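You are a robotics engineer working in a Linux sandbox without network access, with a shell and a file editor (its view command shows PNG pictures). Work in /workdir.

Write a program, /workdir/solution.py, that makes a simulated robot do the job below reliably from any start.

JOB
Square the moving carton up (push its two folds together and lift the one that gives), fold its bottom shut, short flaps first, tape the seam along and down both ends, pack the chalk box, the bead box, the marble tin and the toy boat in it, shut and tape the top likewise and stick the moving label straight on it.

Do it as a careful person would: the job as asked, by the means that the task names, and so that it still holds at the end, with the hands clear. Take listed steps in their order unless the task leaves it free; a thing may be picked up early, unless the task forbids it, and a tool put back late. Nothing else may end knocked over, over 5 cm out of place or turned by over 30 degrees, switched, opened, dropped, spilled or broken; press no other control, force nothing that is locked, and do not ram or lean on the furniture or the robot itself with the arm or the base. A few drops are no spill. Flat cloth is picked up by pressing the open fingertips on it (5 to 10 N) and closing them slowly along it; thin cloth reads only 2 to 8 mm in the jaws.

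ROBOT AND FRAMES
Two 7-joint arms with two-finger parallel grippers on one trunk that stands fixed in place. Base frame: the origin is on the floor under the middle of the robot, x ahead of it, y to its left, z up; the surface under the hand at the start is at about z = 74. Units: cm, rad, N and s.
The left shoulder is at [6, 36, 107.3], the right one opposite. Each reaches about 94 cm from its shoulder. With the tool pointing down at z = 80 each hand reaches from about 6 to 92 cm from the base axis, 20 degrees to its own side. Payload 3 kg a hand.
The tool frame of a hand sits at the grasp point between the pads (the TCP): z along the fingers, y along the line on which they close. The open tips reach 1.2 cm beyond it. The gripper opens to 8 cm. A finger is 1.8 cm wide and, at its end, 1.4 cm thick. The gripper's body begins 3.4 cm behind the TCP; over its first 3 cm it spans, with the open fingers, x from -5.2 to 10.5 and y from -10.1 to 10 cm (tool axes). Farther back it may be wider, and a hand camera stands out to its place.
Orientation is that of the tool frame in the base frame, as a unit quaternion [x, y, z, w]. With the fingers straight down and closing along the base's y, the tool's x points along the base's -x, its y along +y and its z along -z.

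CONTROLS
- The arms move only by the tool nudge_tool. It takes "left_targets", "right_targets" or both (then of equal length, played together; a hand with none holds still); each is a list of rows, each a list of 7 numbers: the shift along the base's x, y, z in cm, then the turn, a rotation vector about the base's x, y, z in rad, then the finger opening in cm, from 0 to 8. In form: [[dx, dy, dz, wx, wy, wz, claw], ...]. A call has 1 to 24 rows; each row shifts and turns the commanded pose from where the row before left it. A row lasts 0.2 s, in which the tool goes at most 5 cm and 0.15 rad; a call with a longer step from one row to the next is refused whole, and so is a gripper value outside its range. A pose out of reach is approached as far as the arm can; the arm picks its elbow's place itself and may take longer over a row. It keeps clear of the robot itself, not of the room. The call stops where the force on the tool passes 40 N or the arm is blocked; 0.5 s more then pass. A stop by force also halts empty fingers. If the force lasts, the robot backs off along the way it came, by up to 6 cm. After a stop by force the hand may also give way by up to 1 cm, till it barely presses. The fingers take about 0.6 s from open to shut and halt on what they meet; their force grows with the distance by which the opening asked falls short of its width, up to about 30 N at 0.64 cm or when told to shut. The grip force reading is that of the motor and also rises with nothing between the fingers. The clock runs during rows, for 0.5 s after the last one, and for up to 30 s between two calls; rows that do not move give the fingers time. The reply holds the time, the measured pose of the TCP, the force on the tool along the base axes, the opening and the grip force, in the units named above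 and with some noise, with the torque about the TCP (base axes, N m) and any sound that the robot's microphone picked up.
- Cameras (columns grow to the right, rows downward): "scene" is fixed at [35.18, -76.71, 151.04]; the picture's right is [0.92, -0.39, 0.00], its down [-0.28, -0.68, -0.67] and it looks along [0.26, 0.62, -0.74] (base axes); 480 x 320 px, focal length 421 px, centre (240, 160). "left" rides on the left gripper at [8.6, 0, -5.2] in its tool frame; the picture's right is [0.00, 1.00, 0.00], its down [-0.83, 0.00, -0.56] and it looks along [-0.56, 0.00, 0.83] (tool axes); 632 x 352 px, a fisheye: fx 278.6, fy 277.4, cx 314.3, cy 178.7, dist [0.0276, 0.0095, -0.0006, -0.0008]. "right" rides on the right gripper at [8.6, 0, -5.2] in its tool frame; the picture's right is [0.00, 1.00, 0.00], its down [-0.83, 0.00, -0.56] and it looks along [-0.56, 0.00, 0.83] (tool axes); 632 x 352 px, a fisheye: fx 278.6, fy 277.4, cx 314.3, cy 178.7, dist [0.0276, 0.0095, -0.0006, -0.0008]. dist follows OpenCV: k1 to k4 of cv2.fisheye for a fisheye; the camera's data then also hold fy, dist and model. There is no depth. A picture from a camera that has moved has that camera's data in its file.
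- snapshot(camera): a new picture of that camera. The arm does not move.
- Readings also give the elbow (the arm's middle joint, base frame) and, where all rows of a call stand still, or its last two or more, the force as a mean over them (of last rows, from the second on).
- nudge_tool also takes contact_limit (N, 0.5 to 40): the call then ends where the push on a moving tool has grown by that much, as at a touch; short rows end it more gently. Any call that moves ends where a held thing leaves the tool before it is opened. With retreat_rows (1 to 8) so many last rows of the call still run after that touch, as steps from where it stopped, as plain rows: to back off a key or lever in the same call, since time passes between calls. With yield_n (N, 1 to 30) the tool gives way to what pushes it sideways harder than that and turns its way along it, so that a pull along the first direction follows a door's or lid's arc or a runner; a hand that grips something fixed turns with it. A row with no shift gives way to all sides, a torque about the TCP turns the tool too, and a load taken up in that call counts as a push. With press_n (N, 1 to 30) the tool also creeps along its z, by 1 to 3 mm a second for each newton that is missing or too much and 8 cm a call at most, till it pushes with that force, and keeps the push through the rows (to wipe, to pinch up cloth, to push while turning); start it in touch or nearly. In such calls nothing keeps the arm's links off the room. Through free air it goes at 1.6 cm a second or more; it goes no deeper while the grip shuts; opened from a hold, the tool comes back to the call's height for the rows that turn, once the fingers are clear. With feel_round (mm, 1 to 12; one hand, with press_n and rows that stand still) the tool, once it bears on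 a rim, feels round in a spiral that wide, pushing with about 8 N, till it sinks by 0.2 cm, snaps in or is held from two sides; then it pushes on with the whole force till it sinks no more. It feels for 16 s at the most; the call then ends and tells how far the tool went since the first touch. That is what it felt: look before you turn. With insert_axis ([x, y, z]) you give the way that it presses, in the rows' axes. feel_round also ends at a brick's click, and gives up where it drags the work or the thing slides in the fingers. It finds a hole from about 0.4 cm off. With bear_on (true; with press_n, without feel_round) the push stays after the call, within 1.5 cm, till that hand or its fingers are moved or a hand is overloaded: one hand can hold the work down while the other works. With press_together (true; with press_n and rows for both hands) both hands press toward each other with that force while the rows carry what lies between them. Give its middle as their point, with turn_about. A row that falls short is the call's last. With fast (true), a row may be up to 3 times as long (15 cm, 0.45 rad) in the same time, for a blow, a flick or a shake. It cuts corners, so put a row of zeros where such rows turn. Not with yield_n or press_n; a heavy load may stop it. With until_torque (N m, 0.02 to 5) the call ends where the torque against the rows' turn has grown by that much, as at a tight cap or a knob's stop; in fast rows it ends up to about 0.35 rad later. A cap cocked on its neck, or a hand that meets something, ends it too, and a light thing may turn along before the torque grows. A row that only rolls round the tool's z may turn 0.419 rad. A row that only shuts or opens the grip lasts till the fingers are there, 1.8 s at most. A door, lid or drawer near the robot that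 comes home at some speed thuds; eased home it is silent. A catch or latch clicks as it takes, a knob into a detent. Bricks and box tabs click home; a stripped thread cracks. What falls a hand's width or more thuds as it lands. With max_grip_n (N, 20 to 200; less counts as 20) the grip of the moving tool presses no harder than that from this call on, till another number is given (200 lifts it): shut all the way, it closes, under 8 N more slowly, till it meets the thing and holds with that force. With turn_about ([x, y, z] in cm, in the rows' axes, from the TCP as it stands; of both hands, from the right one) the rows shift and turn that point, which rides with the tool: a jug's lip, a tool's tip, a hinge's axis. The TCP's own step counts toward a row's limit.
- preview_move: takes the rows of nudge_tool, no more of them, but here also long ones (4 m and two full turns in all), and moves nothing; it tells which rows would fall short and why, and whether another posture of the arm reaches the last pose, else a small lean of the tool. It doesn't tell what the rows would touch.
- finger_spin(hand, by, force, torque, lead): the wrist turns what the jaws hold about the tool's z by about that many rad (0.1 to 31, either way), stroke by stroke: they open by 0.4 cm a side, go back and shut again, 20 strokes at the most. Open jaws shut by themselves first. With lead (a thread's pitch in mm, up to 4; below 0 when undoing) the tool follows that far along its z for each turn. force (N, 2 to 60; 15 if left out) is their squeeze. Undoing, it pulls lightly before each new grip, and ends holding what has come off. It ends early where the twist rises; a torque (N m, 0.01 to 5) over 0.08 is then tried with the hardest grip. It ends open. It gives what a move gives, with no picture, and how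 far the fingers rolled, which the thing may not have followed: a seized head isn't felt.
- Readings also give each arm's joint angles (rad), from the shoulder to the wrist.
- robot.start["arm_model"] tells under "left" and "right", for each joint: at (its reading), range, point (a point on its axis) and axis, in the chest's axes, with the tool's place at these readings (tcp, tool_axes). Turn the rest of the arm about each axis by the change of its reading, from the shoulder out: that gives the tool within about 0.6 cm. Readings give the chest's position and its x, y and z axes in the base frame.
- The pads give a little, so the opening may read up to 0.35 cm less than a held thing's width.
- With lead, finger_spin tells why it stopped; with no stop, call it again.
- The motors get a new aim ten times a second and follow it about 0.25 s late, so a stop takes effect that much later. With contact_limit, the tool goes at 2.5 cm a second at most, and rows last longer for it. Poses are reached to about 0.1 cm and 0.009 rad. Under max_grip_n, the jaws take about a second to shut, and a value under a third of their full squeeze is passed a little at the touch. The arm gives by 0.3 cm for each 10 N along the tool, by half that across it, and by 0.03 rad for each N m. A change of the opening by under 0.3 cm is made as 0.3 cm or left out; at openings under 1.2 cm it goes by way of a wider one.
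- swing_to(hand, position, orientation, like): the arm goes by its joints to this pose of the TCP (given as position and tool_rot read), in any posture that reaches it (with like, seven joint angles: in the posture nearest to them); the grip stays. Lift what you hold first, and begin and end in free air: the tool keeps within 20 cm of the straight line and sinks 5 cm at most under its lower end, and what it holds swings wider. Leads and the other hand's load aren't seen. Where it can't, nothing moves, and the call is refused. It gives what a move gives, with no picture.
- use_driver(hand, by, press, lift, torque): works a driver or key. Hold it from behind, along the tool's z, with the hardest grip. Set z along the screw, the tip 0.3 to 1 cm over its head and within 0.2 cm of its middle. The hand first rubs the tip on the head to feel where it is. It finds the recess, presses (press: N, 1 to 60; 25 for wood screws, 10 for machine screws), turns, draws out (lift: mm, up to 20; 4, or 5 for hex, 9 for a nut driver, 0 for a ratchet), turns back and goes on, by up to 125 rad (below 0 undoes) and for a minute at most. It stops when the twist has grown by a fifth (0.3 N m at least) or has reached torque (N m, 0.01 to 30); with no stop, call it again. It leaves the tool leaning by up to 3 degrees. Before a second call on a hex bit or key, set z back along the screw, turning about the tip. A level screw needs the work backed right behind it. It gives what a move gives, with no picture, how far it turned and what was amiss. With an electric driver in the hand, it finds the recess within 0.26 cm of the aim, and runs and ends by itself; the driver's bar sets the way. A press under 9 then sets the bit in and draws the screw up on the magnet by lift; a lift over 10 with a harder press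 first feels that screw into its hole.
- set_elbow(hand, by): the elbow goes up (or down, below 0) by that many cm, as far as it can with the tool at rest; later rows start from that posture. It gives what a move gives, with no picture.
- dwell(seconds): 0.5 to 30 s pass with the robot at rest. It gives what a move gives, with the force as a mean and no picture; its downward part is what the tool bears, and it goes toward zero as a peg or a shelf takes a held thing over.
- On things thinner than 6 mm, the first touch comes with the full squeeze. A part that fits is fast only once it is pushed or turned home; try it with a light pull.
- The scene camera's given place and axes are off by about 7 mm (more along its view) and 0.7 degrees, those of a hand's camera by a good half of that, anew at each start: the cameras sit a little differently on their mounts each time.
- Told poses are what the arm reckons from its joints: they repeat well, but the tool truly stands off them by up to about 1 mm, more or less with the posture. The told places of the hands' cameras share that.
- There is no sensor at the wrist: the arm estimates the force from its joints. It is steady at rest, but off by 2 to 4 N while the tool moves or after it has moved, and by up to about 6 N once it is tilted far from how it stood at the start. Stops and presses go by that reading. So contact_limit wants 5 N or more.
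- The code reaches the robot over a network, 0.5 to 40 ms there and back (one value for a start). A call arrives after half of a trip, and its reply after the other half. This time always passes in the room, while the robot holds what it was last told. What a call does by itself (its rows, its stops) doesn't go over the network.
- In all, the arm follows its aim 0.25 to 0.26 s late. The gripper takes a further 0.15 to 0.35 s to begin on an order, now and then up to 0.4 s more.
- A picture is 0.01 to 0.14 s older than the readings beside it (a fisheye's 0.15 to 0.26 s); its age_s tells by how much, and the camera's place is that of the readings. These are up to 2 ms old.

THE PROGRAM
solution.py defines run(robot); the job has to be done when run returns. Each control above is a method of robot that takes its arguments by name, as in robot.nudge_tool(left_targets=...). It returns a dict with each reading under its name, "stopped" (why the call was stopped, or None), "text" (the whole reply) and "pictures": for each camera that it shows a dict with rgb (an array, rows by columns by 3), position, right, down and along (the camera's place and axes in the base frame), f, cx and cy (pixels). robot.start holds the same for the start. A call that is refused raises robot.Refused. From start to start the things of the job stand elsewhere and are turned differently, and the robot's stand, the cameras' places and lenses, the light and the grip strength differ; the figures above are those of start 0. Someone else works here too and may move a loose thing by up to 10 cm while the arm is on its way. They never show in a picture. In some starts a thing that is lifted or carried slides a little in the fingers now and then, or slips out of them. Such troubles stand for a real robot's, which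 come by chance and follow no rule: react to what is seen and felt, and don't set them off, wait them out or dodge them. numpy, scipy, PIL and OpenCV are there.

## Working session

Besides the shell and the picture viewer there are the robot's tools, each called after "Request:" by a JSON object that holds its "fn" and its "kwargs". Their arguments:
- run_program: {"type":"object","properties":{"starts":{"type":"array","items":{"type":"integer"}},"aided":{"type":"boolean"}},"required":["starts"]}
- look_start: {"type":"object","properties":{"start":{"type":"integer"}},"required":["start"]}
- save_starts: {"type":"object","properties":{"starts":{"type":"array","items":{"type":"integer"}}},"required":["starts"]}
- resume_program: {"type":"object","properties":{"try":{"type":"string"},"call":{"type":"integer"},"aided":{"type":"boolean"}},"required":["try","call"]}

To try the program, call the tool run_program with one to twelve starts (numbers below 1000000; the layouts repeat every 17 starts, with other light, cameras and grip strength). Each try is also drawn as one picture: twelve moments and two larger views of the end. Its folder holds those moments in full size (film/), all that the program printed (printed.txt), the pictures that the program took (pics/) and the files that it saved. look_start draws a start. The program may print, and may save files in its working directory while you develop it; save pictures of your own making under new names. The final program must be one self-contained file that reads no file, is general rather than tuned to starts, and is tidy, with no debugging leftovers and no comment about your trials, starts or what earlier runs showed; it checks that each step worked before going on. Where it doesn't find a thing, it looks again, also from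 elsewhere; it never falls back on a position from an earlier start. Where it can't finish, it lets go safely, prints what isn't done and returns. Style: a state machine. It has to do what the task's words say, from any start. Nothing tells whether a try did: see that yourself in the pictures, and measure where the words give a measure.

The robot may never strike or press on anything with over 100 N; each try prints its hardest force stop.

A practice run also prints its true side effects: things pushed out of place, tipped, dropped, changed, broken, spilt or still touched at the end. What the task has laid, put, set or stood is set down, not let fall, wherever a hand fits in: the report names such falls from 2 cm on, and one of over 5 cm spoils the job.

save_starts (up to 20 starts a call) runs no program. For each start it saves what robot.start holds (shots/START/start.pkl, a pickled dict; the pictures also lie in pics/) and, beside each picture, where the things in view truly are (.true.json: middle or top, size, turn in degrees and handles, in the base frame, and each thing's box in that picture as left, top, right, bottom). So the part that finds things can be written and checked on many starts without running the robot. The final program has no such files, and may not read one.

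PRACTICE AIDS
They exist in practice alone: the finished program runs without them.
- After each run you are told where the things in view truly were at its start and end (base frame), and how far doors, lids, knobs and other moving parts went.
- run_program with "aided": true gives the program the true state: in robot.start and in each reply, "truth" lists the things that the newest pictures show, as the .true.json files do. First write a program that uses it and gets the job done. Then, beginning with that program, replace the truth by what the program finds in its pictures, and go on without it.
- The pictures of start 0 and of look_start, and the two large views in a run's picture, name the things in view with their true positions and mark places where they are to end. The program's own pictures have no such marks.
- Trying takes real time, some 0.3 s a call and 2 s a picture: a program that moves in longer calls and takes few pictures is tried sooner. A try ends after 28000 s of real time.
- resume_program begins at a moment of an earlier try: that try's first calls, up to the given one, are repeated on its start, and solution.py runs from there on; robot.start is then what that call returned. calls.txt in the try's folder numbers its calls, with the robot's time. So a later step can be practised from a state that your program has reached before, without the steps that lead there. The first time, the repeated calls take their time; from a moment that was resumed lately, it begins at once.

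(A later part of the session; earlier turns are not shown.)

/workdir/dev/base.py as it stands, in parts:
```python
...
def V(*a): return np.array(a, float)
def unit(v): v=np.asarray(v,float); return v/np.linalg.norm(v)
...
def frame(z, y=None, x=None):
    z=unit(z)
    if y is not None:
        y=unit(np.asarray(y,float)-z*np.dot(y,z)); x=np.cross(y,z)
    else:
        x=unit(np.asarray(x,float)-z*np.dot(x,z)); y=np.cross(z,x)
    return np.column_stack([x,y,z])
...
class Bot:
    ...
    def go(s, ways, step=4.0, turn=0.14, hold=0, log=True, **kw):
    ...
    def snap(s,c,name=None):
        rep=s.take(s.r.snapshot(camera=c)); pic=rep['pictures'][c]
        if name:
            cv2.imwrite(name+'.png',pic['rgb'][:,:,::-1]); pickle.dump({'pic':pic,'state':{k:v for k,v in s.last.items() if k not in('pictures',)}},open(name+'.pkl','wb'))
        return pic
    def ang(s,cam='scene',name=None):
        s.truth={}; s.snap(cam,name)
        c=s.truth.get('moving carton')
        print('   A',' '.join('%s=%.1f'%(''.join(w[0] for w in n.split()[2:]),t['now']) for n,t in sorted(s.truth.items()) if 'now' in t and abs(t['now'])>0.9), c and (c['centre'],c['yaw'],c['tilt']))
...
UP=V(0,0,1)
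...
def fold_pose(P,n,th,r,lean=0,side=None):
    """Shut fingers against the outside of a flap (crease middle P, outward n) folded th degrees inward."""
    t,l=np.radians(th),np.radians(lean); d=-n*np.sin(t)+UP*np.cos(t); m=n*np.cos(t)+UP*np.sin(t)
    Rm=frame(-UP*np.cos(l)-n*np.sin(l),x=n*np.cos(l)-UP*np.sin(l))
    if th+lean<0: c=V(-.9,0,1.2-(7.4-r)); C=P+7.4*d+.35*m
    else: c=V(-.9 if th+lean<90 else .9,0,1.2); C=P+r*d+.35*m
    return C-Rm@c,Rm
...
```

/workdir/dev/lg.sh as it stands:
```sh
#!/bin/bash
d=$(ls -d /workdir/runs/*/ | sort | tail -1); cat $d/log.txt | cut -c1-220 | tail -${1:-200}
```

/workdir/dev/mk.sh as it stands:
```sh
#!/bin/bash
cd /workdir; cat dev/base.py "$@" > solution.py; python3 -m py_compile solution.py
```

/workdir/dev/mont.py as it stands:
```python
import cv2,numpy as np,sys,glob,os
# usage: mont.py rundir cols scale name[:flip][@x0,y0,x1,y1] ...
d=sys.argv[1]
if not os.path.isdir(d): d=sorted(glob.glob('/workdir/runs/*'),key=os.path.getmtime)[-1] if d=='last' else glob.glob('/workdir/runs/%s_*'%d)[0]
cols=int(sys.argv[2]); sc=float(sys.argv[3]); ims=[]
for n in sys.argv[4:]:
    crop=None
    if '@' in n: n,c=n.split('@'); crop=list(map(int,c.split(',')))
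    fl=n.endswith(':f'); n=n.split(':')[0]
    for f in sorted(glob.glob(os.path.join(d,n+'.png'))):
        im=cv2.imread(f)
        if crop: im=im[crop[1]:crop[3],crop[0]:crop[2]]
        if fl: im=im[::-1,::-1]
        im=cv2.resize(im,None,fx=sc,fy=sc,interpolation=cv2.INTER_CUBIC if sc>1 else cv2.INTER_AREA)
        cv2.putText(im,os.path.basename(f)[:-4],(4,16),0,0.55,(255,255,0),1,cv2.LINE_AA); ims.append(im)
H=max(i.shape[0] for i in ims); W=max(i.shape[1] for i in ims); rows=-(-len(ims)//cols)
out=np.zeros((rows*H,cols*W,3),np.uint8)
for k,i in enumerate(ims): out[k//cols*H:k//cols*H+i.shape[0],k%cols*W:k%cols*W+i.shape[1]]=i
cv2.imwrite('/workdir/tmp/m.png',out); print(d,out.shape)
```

View /workdir/tmp/m.png

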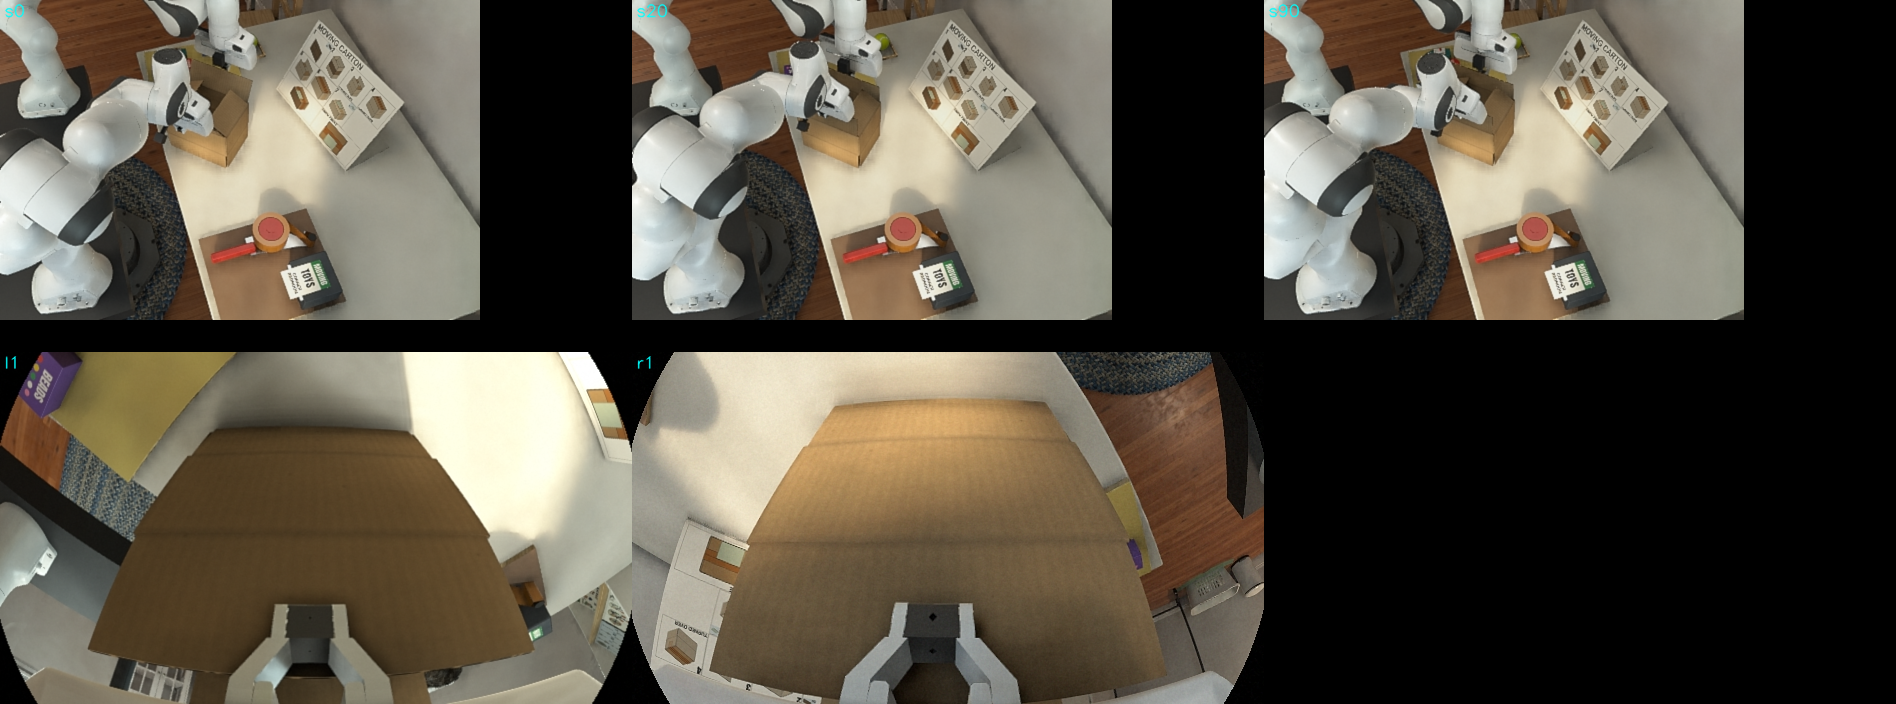

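```bash
cd /workdir; cat > dev/e1.py <<'EOF'
def run(robot):
    b=Bot(robot); b.claw={L:0,R:0}
    A=unit([-1,1,0]); B=unit([1,1,0]); O=V(52.9,-.8,91.7)
    N={L:B,R:-B}; P={h:O+7.5*N[h] for h in N}
    def fp(h,th,r,dz=0,out=0):
        p,Rm=fold_pose(P[h],N[h],th,r,np.interp(th,[0,60],[0,28])); return p+dz*UP+out*N[h],Rm,0
    b.go({h:[(b.cp[h]+6*UP+8*s*A,)] for h,s in ((L,1),(R,-1))})
    RH=frame(-UP,x=-B); hold=lambda z,c=8:(O-4.3*B+(z+1.2)*UP,RH,c)
    b.go({L:[fp(L,-25,5.5,10,5),fp(L,-25,5.5,0,2)],R:[hold(14),hold(6)]}); b.snap(R,'r0')
    b.go({R:[hold(3)]},step=1,hold=2); b.ang()
    b.go({R:[hold(-.5)]},step=1,hold=2); b.ang('scene','s0'); b.snap(R,'r1')
    def arc(h,a0,a1,name=None):
        ths=np.linspace(a0,a1,int(abs(a1-a0)/8)+2)
        b.go({h:[fp(h,t,np.interp(t,[0,60,100],[6,4.5,4])) for t in ths]},step=.8,hold=2); b.ang('scene',name)
    arc(L,-25,0); arc(L,0,20,'s20'); b.snap(L,'l1'); arc(L,20,45); arc(L,45,65,'s65')
    b.go({R:[hold(3),hold(10)]},step=1.5,hold=2); b.ang()
    arc(L,65,92)
    b.go({R:[fp(R,-25,5.5,8,2),fp(R,-25,5.5,0,2)]}); b.ang()
    arc(R,-25,0); arc(R,0,30); arc(R,30,60); arc(R,60,92,'s90'); b.snap(R,'r2')
    b.go({h:[(b.cp[h]+10*UP+2*N[h],)] for h in N},step=1.5,hold=2); b.ang(); b.snap(L,'l2')
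EOF
dev/mk.sh dev/e1.py
```

```text
(no output)
```

Request:
{"fn": "resume_program", "kwargs": {"try": "026_start5", "call": 148, "aided": true}}

```text
start 5: the program ran to its end; ended at 364 s after 35 calls; force stops 0; side effects: none; picture: runs/028_start5/film.png
truly, at the start (base frame, cm): moving carton middle [53.4, -5.2, 74.2], turned -92.0 degrees; chalk box middle [66.5, 39.9, 76.4], turned 172.0 degrees; moving carton inside top [48.9, -5.1, 81.8], turned -92.0 degrees; bead box middle [44.7, 33.2, 76.8], turned 172.0 degrees; marble tin middle [54.9, 32.6, 76.8], turned 85.0 degrees; toy boat middle [51.0, 41.6, 77.0], turned 171.0 degrees; moving label middle [63.4, -58.9, 82.6], turned -91.0 degrees; moving carton back top flap middle [61.8, -20.5, 75.1], turned to 0.0 degrees (shut 90.0, open 0.0); moving carton back wall middle [52.9, -20.2, 75.1], turned to 178.0 degrees (shut 90.0, open 0.0); red tape gun middle [56.6, -42.5, 78.0], turned -1.0 degrees; moving carton back bottom flap middle [44.0, -20.0, 75.1], turned to 0.0 degrees (shut 90.0, open 0.0); moving carton front top flap middle [62.2, -5.5, 74.2], turned to 0.0 degrees (shut 90.0, open 0.0); small yellow play board middle [56.1, 31.1, 74.5], turned 85.0 degrees; moving carton left top flap middle [62.0, -2.0, 74.8], turned to 0.0 degrees (shut 90.0, open 0.0); moving carton left wall middle [53.5, -1.7, 74.8], turned to 2.0 degrees (shut 90.0, open 0.0); small brown play board middle [56.6, -51.0, 74.5], turned -91.0 degrees
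truly, at the end (base frame, cm): moving carton middle [46.9, -6.8, 86.6], turned -45.0 degrees; bead box middle [44.7, 33.2, 76.8], turned 172.0 degrees; marble tin middle [54.9, 32.6, 76.8], turned 85.0 degrees; toy boat middle [51.0, 41.6, 77.0], turned 171.0 degrees; moving label middle [63.4, -58.9, 82.6], turned -91.0 degrees; moving carton front bottom flap middle [48.8, -5.0, 94.5], turned to 43.8 degrees (shut 90.0, open 0.0); moving carton back bottom flap middle [55.8, 2.1, 94.4], turned to 46.1 degrees (shut 90.0, open 0.0); moving carton left bottom flap middle [47.1, 3.8, 91.6], turned to 86.5 degrees (shut 90.0, open 0.0); moving carton right bottom flap middle [57.6, -6.6, 91.5], turned to 86.7 degrees (shut 90.0, open 0.0); moving carton back wall middle [57.8, 4.0, 86.6], turned to 90.2 degrees (shut 90.0, open 0.0); moving carton right wall middle [60.3, -9.3, 86.6], turned to 89.8 degrees (shut 90.0, open 0.0); moving carton back top flap middle [57.7, 3.9, 77.8], turned to 1.8 degrees (shut 90.0, open 0.0); moving carton front top flap middle [47.0, -6.8, 77.8], turned to 1.0 degrees (shut 90.0, open 0.0); moving carton right top flap middle [60.3, -9.3, 78.2], turned to -0.0 degrees (shut 90.0, open 0.0); small yellow play board middle [56.1, 31.1, 74.5], turned 85.0 degrees
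truly, parts that move: moving carton back top flap turns from 90 (shut) to 0 (open) degrees: 0 at the start, -0.6 to 5.3 on the way, 1.8 at the end; moving carton back wall turns from 90 (shut) to 0 (open) degrees: 178 at the start, 90.2 to 178 on the way, 90.2 at the end; moving carton back bottom flap turns from 90 (shut) to 0 (open) degrees: 0 at the start, -25.7 to 82.8 on the way, 46.1 at the end; moving carton front top flap turns from 90 (shut) to 0 (open) degrees: 0 at the start, 0 to 8.8 on the way, 1 at the end; moving carton left top flap turns from 90 (shut) to 0 (open) degrees: 0 at the start, 0 to 0 on the way, -0 at the end; moving carton left wall turns from 90 (shut) to 0 (open) degrees: 2 at the start, 2 to 88.7 on the way, 88.7 at the end; moving carton right bottom flap turns from 90 (shut) to 0 (open) degrees: 59.8 at the start, 59.8 to 92.8 on the way, 86.7 at the end; moving carton left bottom flap turns from 90 (shut) to 0 (open) degrees: 60.5 at the start, 60.5 to 92.9 on the way, 86.5 at the end
```

```bash
cd /workdir; dev/lg.sh; python3 dev/mont.py last 3 1 r0 r1 l1 s65 r2 l2
```

```text
#1 L[42.0 10.2 108.8] e[-0.0 0.1 0.0] F[2.9 1.6 2.8] o0.0 R[63.9 -11.8 108.8] e[-0.0 0.0 0.1] F[0.7 1.8 0.5] o0.0
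#2 L[62.7 9.0 97.5] e[0.0 -0.0 -0.0] F[3.5 1.1 2.0] o0.0 R[49.8 -3.9 99.0] e[-0.0 -0.0 0.1] F[1.9 3.2 0.9] o7.9
#4 R[49.9 -3.9 96.0] e[0.0 -0.0 0.1] F[-0.1 3.7 4.1] o7.9
   A bbf=-25.7 bw=91.4 fbf=-25.4 lbf=64.6 lw=88.6 rbf=64.4 rw=88.6 ([47.4, -6.3, 86.6], -45.0, 90)
#6 R[49.9 -3.9 92.5] e[0.0 -0.0 0.1] F[1.8 1.8 3.0] o7.9
   A bbf=-25.7 bw=91.4 fbf=-25.4 lbf=92.6 lw=88.6 rbf=92.5 rw=88.6 ([47.4, -6.3, 86.6], -45.0, 90)
#9 L[59.1 5.4 98.9] e[0.1 0.0 0.0] F[3.5 3.3 -0.1] o0.0
   A bbf=-1.7 bw=91.4 fbf=-25.4 lbf=92.9 lw=88.6 rbf=92.8 rw=88.6 ([47.4, -6.3, 86.6], -45.0, 90)
#11 L[57.9 4.2 98.1] e[0.0 0.0 0.1] F[2.5 4.2 2.5] o0.0
   A bbf=17.9 bw=91.3 fbf=-25.4 ftf=1.6 lbf=92.9 lw=88.7 rbf=92.8 rw=88.7 ([47.3, -6.4, 86.6], -45.0, 90)
#14 L[56.9 3.1 96.5] e[0.1 0.0 0.4] F[4.6 3.0 8.6] o0.0
   A bbf=39.6 bw=91.4 fbf=-25.4 ftf=1.8 rbf=92.7 rw=88.6 ([47.3, -6.4, 86.6], -45.0, 90)
#16 L[55.5 1.7 95.5] e[0.1 0.1 0.2] F[5.7 5.2 3.9] o0.0
   A bbf=53.9 bw=91.3 fbf=-22.6 ftf=8.8 rbf=92.4 rw=88.7 ([46.4, -7.3, 86.6], -44.0, 89)
#18 R[49.9 -3.9 102.9] e[0.0 -0.0 -0.0] F[0.3 2.4 0.2] o7.9
   A bbf=47.8 bw=91.1 fbf=-22.5 ftf=3.1 lbf=85.8 rbf=87.6 rw=88.9 ([45.8, -7.9, 86.6], -45.0, 90)
#20 L[55.1 1.3 93.9] e[-0.0 -0.2 0.5] F[-1.3 2.1 14.4] o0.0
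   A bbf=78.1 btf=2.7 bw=91.1 fbf=-22.5 lbf=88.7 rbf=89.1 rw=88.9 ([46.1, -7.5, 86.6], -45.0, 90)
#22 R[43.1 -10.6 97.6] e[0.0 -0.0 0.1] F[-0.5 1.6 1.9] o0.0
   A bbf=80.7 btf=3.2 bw=91.1 fbf=-22.5 rbf=89.3 rw=88.9 ([46.2, -7.5, 86.6], -45.0, 90)
#24 R[46.7 -7.0 99.0] e[-0.0 -0.0 0.1] F[-2.1 -0.6 1.4] o0.0
   A bbf=82.1 btf=3.1 bw=91.1 fbf=15.4 rbf=89.3 rw=88.9 ([46.2, -7.4, 86.7], -45.0, 90)
#26 R[48.4 -5.3 97.5] e[-0.0 -0.0 0.1] F[-2.8 -0.8 5.8] o0.0
   A bbf=82.0 btf=4.7 bw=91.3 fbf=41.9 rbf=89.3 rw=88.7 ([46.3, -7.3, 86.6], -45.0, 90)
#28 R[49.3 -4.4 95.2] e[0.0 0.0 0.3] F[-1.1 2.1 8.3] o0.0
   A bbf=82.2 btf=3.8 bw=91.1 fbf=66.6 ftf=1.6 rbf=89.3 rw=88.9 ([46.2, -7.4, 86.6], -45.0, 90)
#30 R[50.7 -3.0 93.6] e[0.0 -0.0 0.2] F[-1.1 -0.8 6.6] o0.0
   A bbf=82.8 btf=5.3 bw=91.1 fbf=87.7 ftf=1.2 rbf=89.5 rw=88.9 ([46.4, -7.3, 86.6], -45.0, 90)
#33 L[56.5 2.8 103.4] e[-0.0 -0.0 0.1] F[0.5 1.2 -0.5] o0.0 R[49.3 -4.5 103.5] e[0.0 -0.1 0.1] F[0.4 2.1 2.6] o0.0
   A bbf=46.1 btf=1.8 bw=90.2 fbf=43.8 ftf=1.0 lbf=86.5 rbf=86.7 rw=89.8 ([46.9, -6.8, 86.6], -45.0, 90)
/workdir/runs/028_start5 (704, 1896, 3)
```

View /workdir/tmp/m.png

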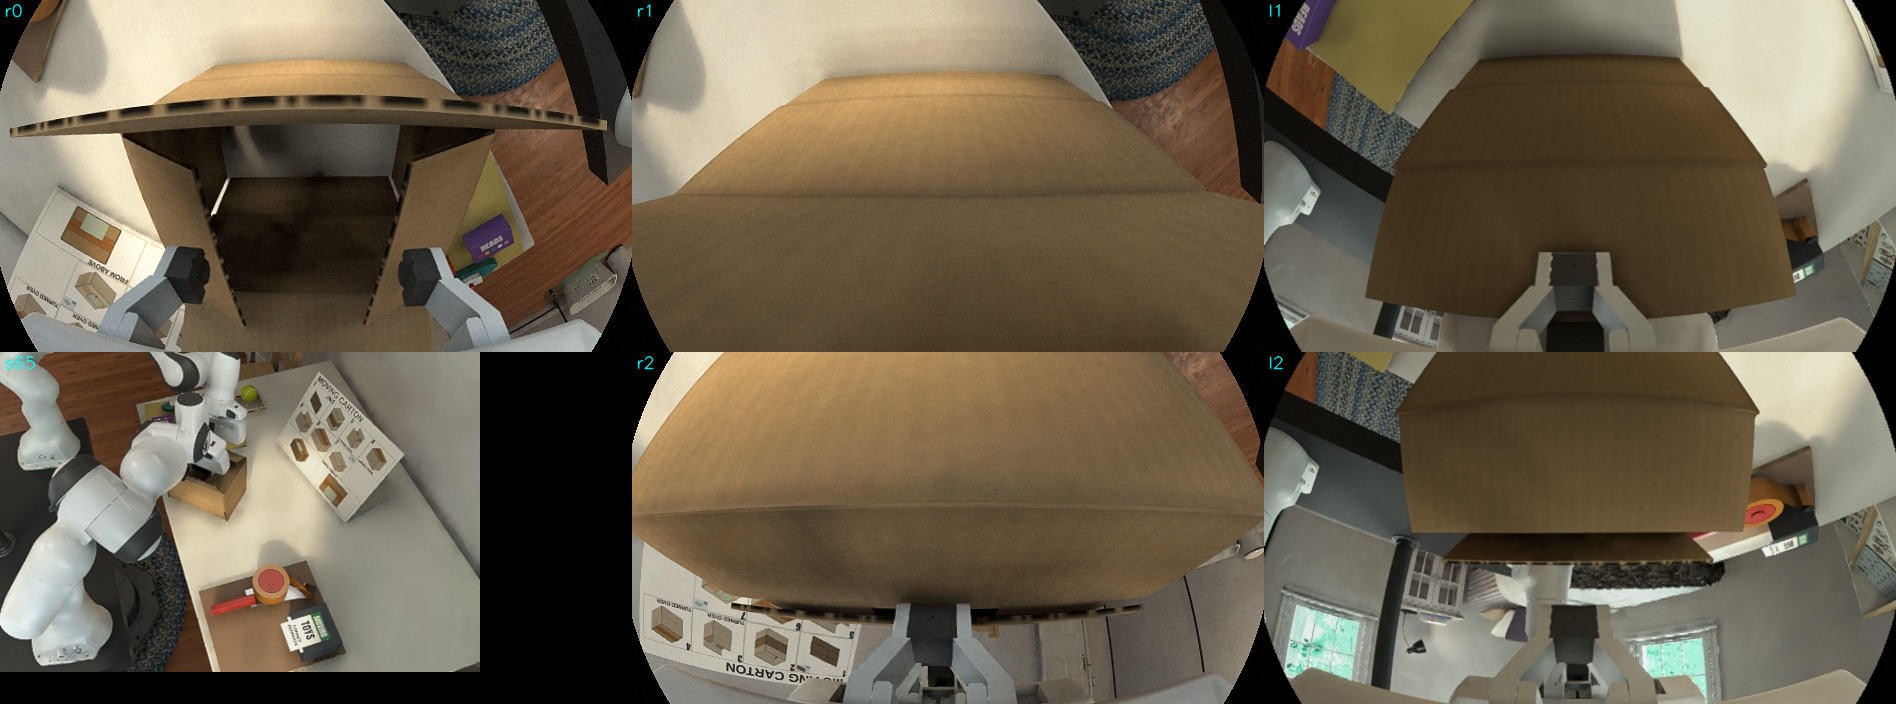

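```bash
cd /workdir; for r in 013 014 015; do echo == $r; sed -n '/^def run/,$p' runs/${r}_start5/solution.py; done; tail -1 runs/028_start5/calls.txt; python3 dev/mont.py 004 3 1 g1 g2 g3 g4 g5 ../003_start0/gun_top
```

```text
== 013
def run(robot):
    b=Bot(robot); b.showq=True
    g=b.truth['red tape gun']; G=Rz(g['yaw']); gp=V(*g['centre'])+G@V(-5,-1.67,0)
    p,Rm=look_pose(V(54,12,86),V(54,-14,80),V(0,0,1))
    b.go({R:[(gp+V(0,0,14),G@DOWN,6),(gp,)],L:[(p+V(0,0,10),Rm),(p,)]},hold=2)
    b.take(robot.dwell(seconds=1)); print(b.F(R),b.last['right_wrist_torque'])
    b.grip(R,0,hold=4); print('grip',b.last['right_grip_force'])
    b.snap(R,'g0')
    b.by(R,V(0,0,20),step=2,hold=3); b.take(robot.dwell(seconds=1)); print(b.F(R),b.last['right_wrist_torque'],b.last['right_grip_force'])
    b.snap(R,'g1'); b.snap(L,'g2'); b.tell('gun')
    p,Rm=gun(V(60,-14,81),V(-1,0,0),V(0,0,1),-15)
    b.move(R,V(*p[:2],108),Rm,hold=2); b.move(R,p,Rm,hold=3);  b.take(robot.dwell(seconds=1)); print(b.F(R),b.last['right_wrist_torque'],b.last['right_grip_force'])
    b.snap(R,'g3'); b.snap(L,'g4'); b.snap('scene','g5'); b.tell('gun')
== 014
def run(robot):
    b=Bot(robot); b.claw[R]=0
    p,Rm=look_pose(V(55,8,83),V(55,-14,78.5),V(0,0,1))
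    b.move(L,p+V(0,0,0),Rm)
    T,N=V(-1,0,0),V(0,0,1)
    def at(x,z,phi,name=None,**kw):
        b.move(R,*gun(V(x,-14,z),T,N,phi,pitch=21),hold=3,**kw); print('     tq',b.last['right_wrist_torque'])
        if name: b.snap(L,name)
    at(62,80,-15,'a0'); b.snap('scene'); b.tell('gun')
    for z in (77.5,77,76.7,76.4,76.1): at(62,z,-15,'a%d'%(z*10),step=0.3)
    for x in (60,57,54): at(x,76.1,-15,'b%d'%x,step=0.5)
    at(54,79,-15,'c',step=0.5)
    b.snap('scene','s'); b.tell('gun')
== 015
def run(robot):
    b=Bot(robot); b.claw[R]=0
    p,Rm=look_pose(V(52,8,86),V(52,-14,76.5),V(0,0,1))
    b.move(L,p+V(0,0,0),Rm)
    T,N=V(-1,0,0),V(0,0,1)
    def at(x,z,phi,name=None,**kw):
        b.move(R,*gun(V(x,-14,z),T,N,phi,pitch=21),hold=3,**kw); print('     tq',b.last['right_wrist_torque'])
        if name: b.snap(L,name)
    at(57,80,0)
    at(57,77,0)
    for z in (76.2,75.9,75.6): at(57,z,0,step=0.3)
    b.take(robot.dwell(seconds=2)); b.log([R])
    at(50,75.6,0,'a',step=0.5)
    at(50,78,0,'b',step=0.5)
    at(57,78,25)
    for z in (76.2,75.9,75.6): at(57,z,25,step=0.3)
    at(50,75.6,25,'c',step=0.5)
    at(50,78,25,'d',step=0.5)
    at(57,78,38)
    for z in (76.2,75.9,75.6): at(57,z,38,step=0.3)
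    at(50,75.6,38,'e',step=0.5)
    at(50,78,38,'f',step=0.5)
    b.snap('scene','s'); b.tell('gun')
183 363.7 s snapshot
/workdir/runs/004_start0 (704, 1896, 3)
```

View /workdir/tmp/m.png

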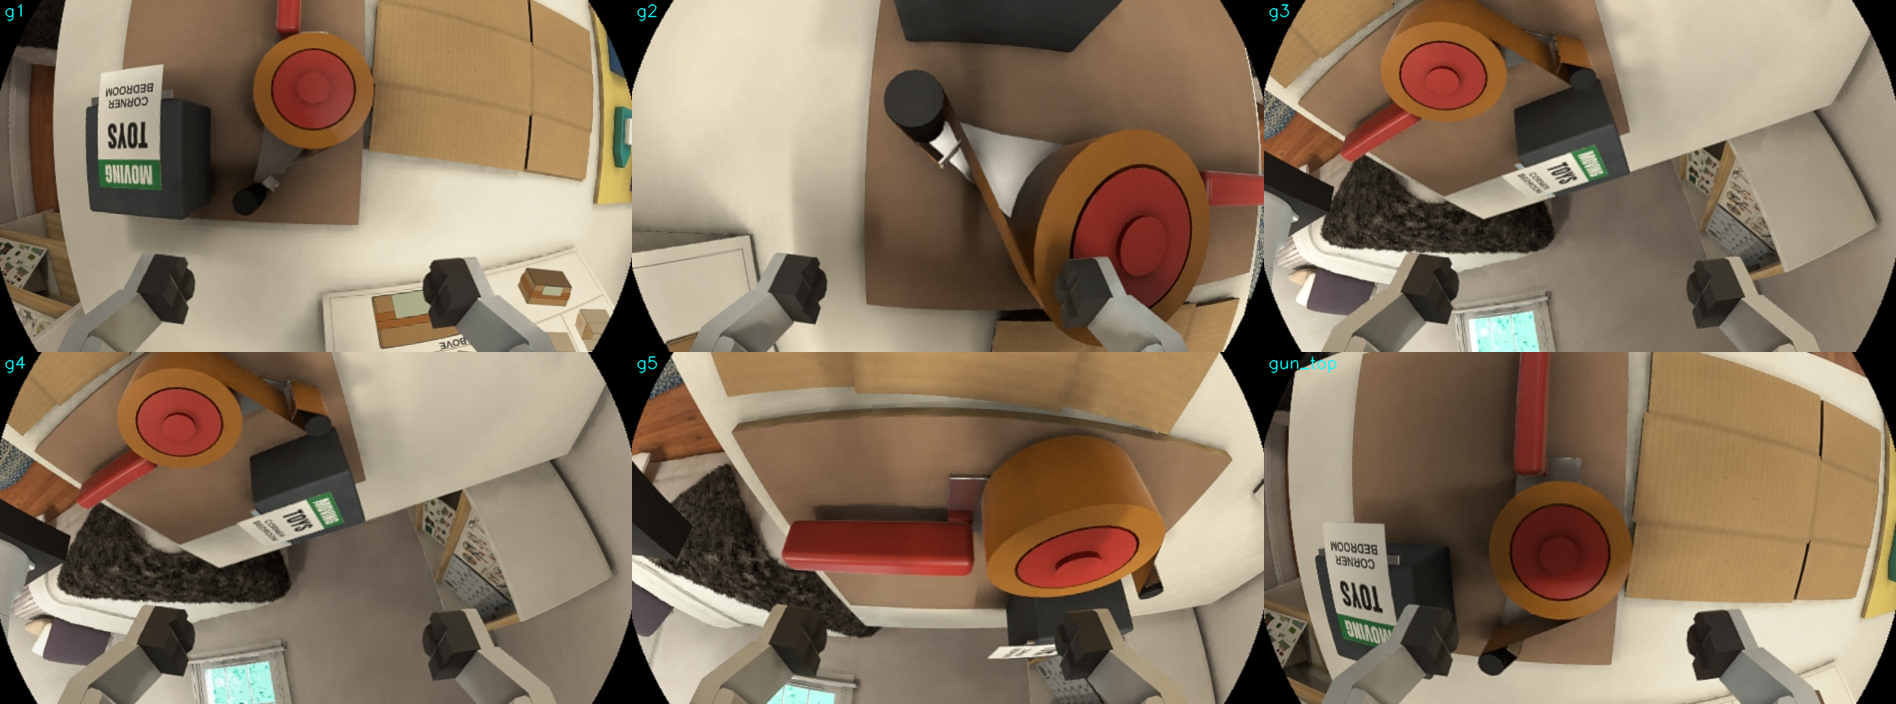

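```bash
cd /workdir; python3 dev/mont.py 005 2 1.5 h1 h2 h3 h4 h5 ../015_start5/c
```

```text
/workdir/runs/005_start0 (1584, 1896, 3)
```

View /workdir/tmp/m.png

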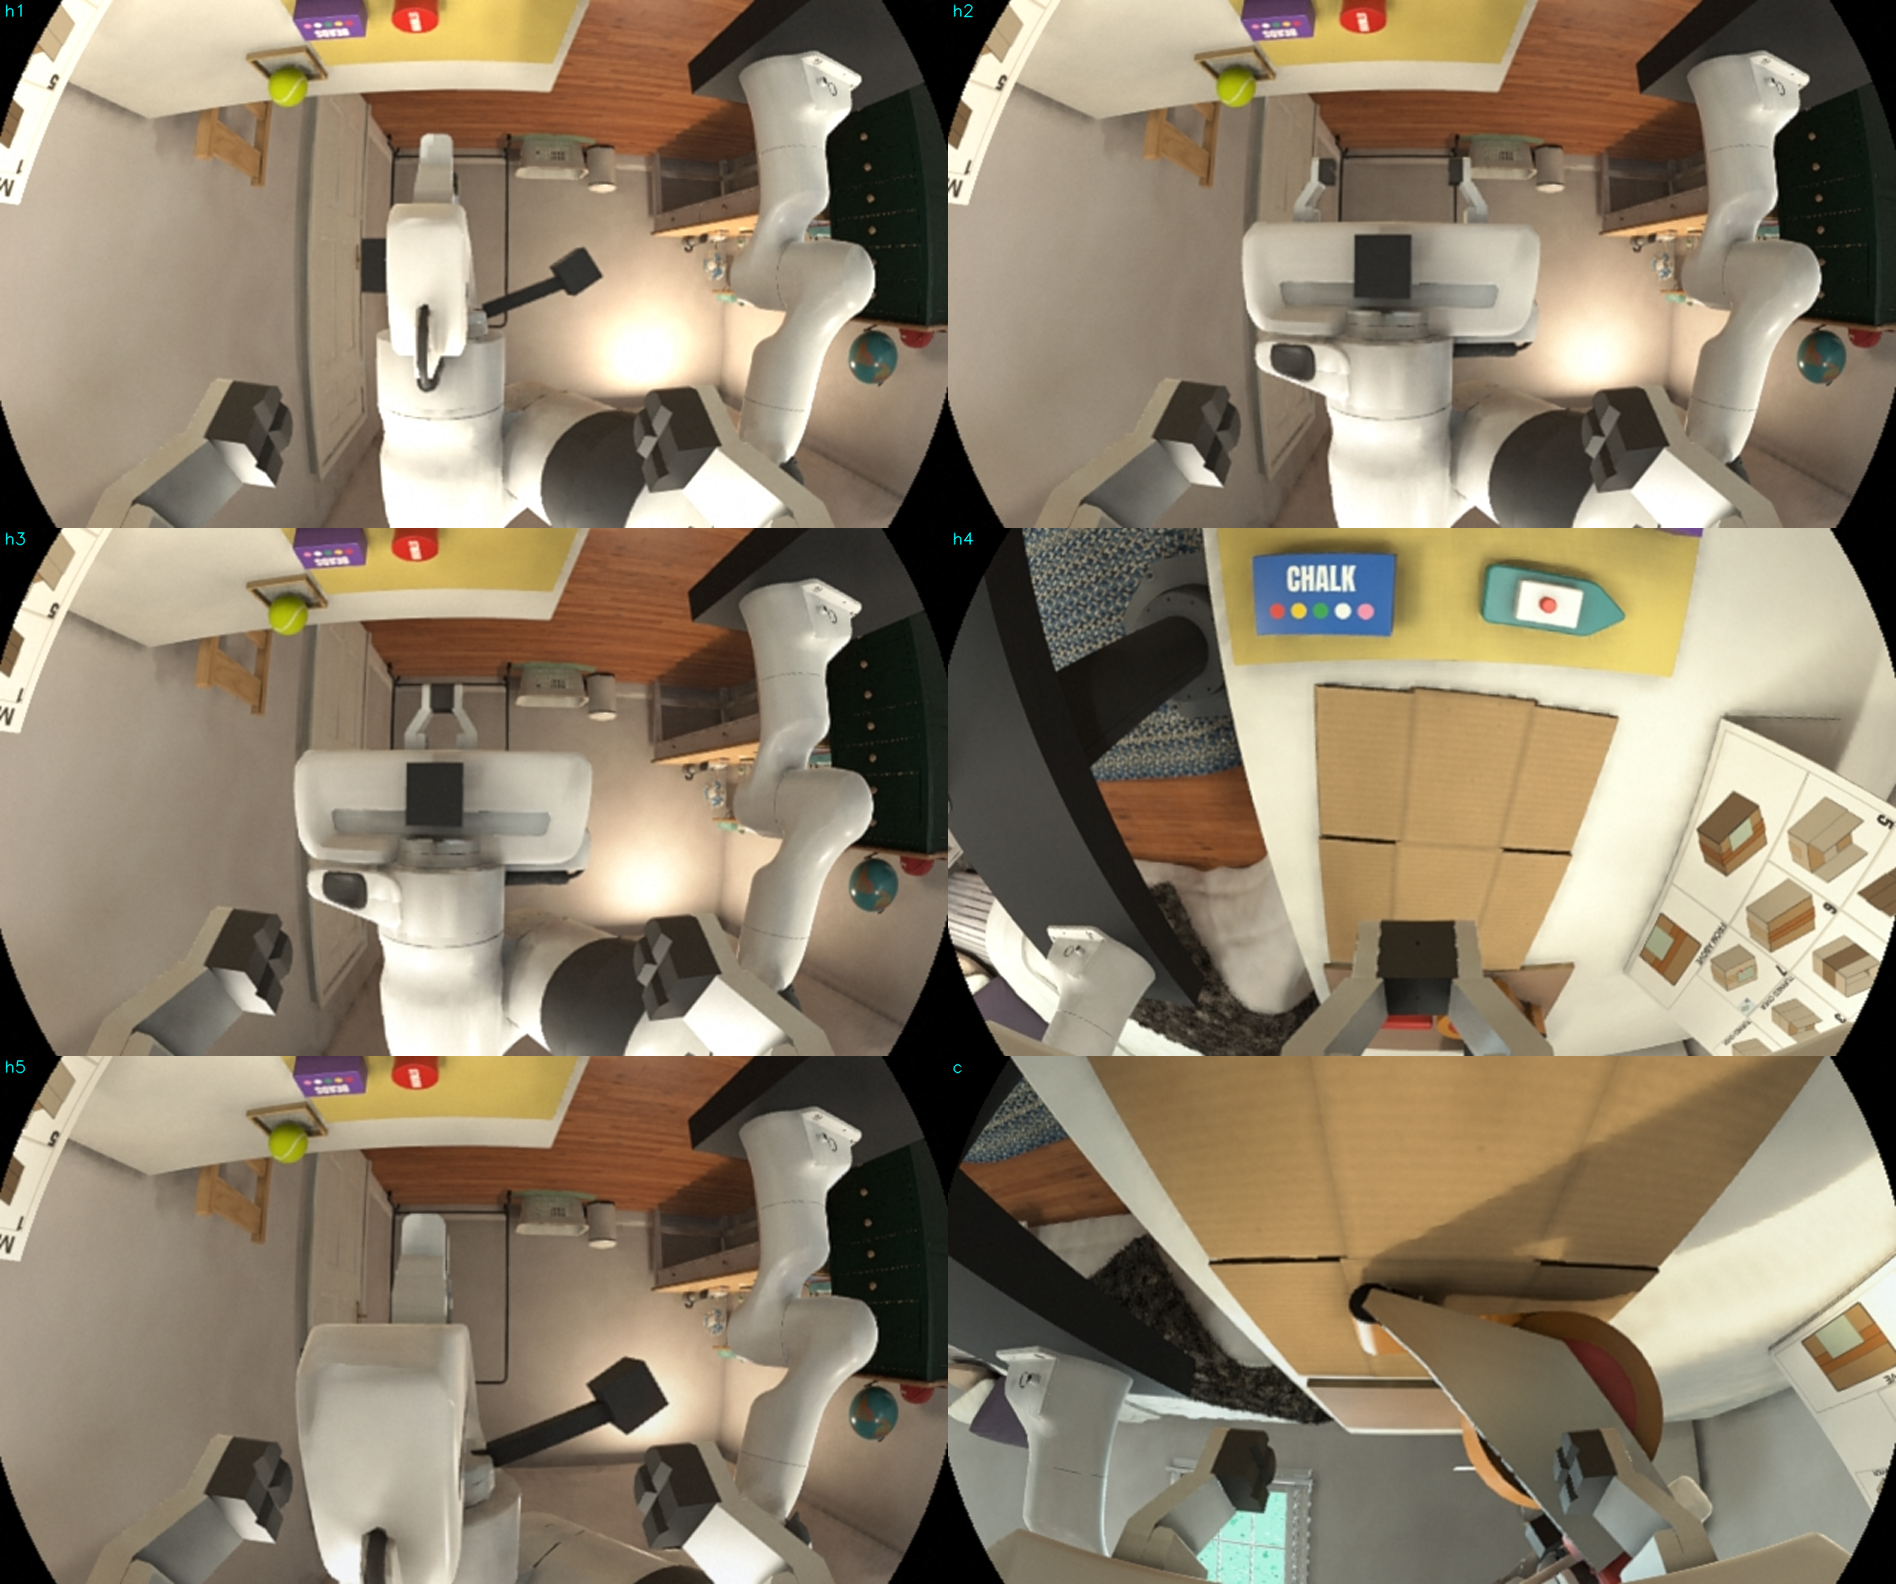

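```bash
cd /workdir; python3 dev/mont.py 004 3 3.5 g2@230,50,410,230 g3@200,0,380,130 g4@220,0,400,130 ../014_start5/a0@250,100,430,280 ../014_start5/c@250,100,430,280 ../015_start5/b@220,100,400,280
```

```text
/workdir/runs/004_start0 (1260, 1890, 3)
```

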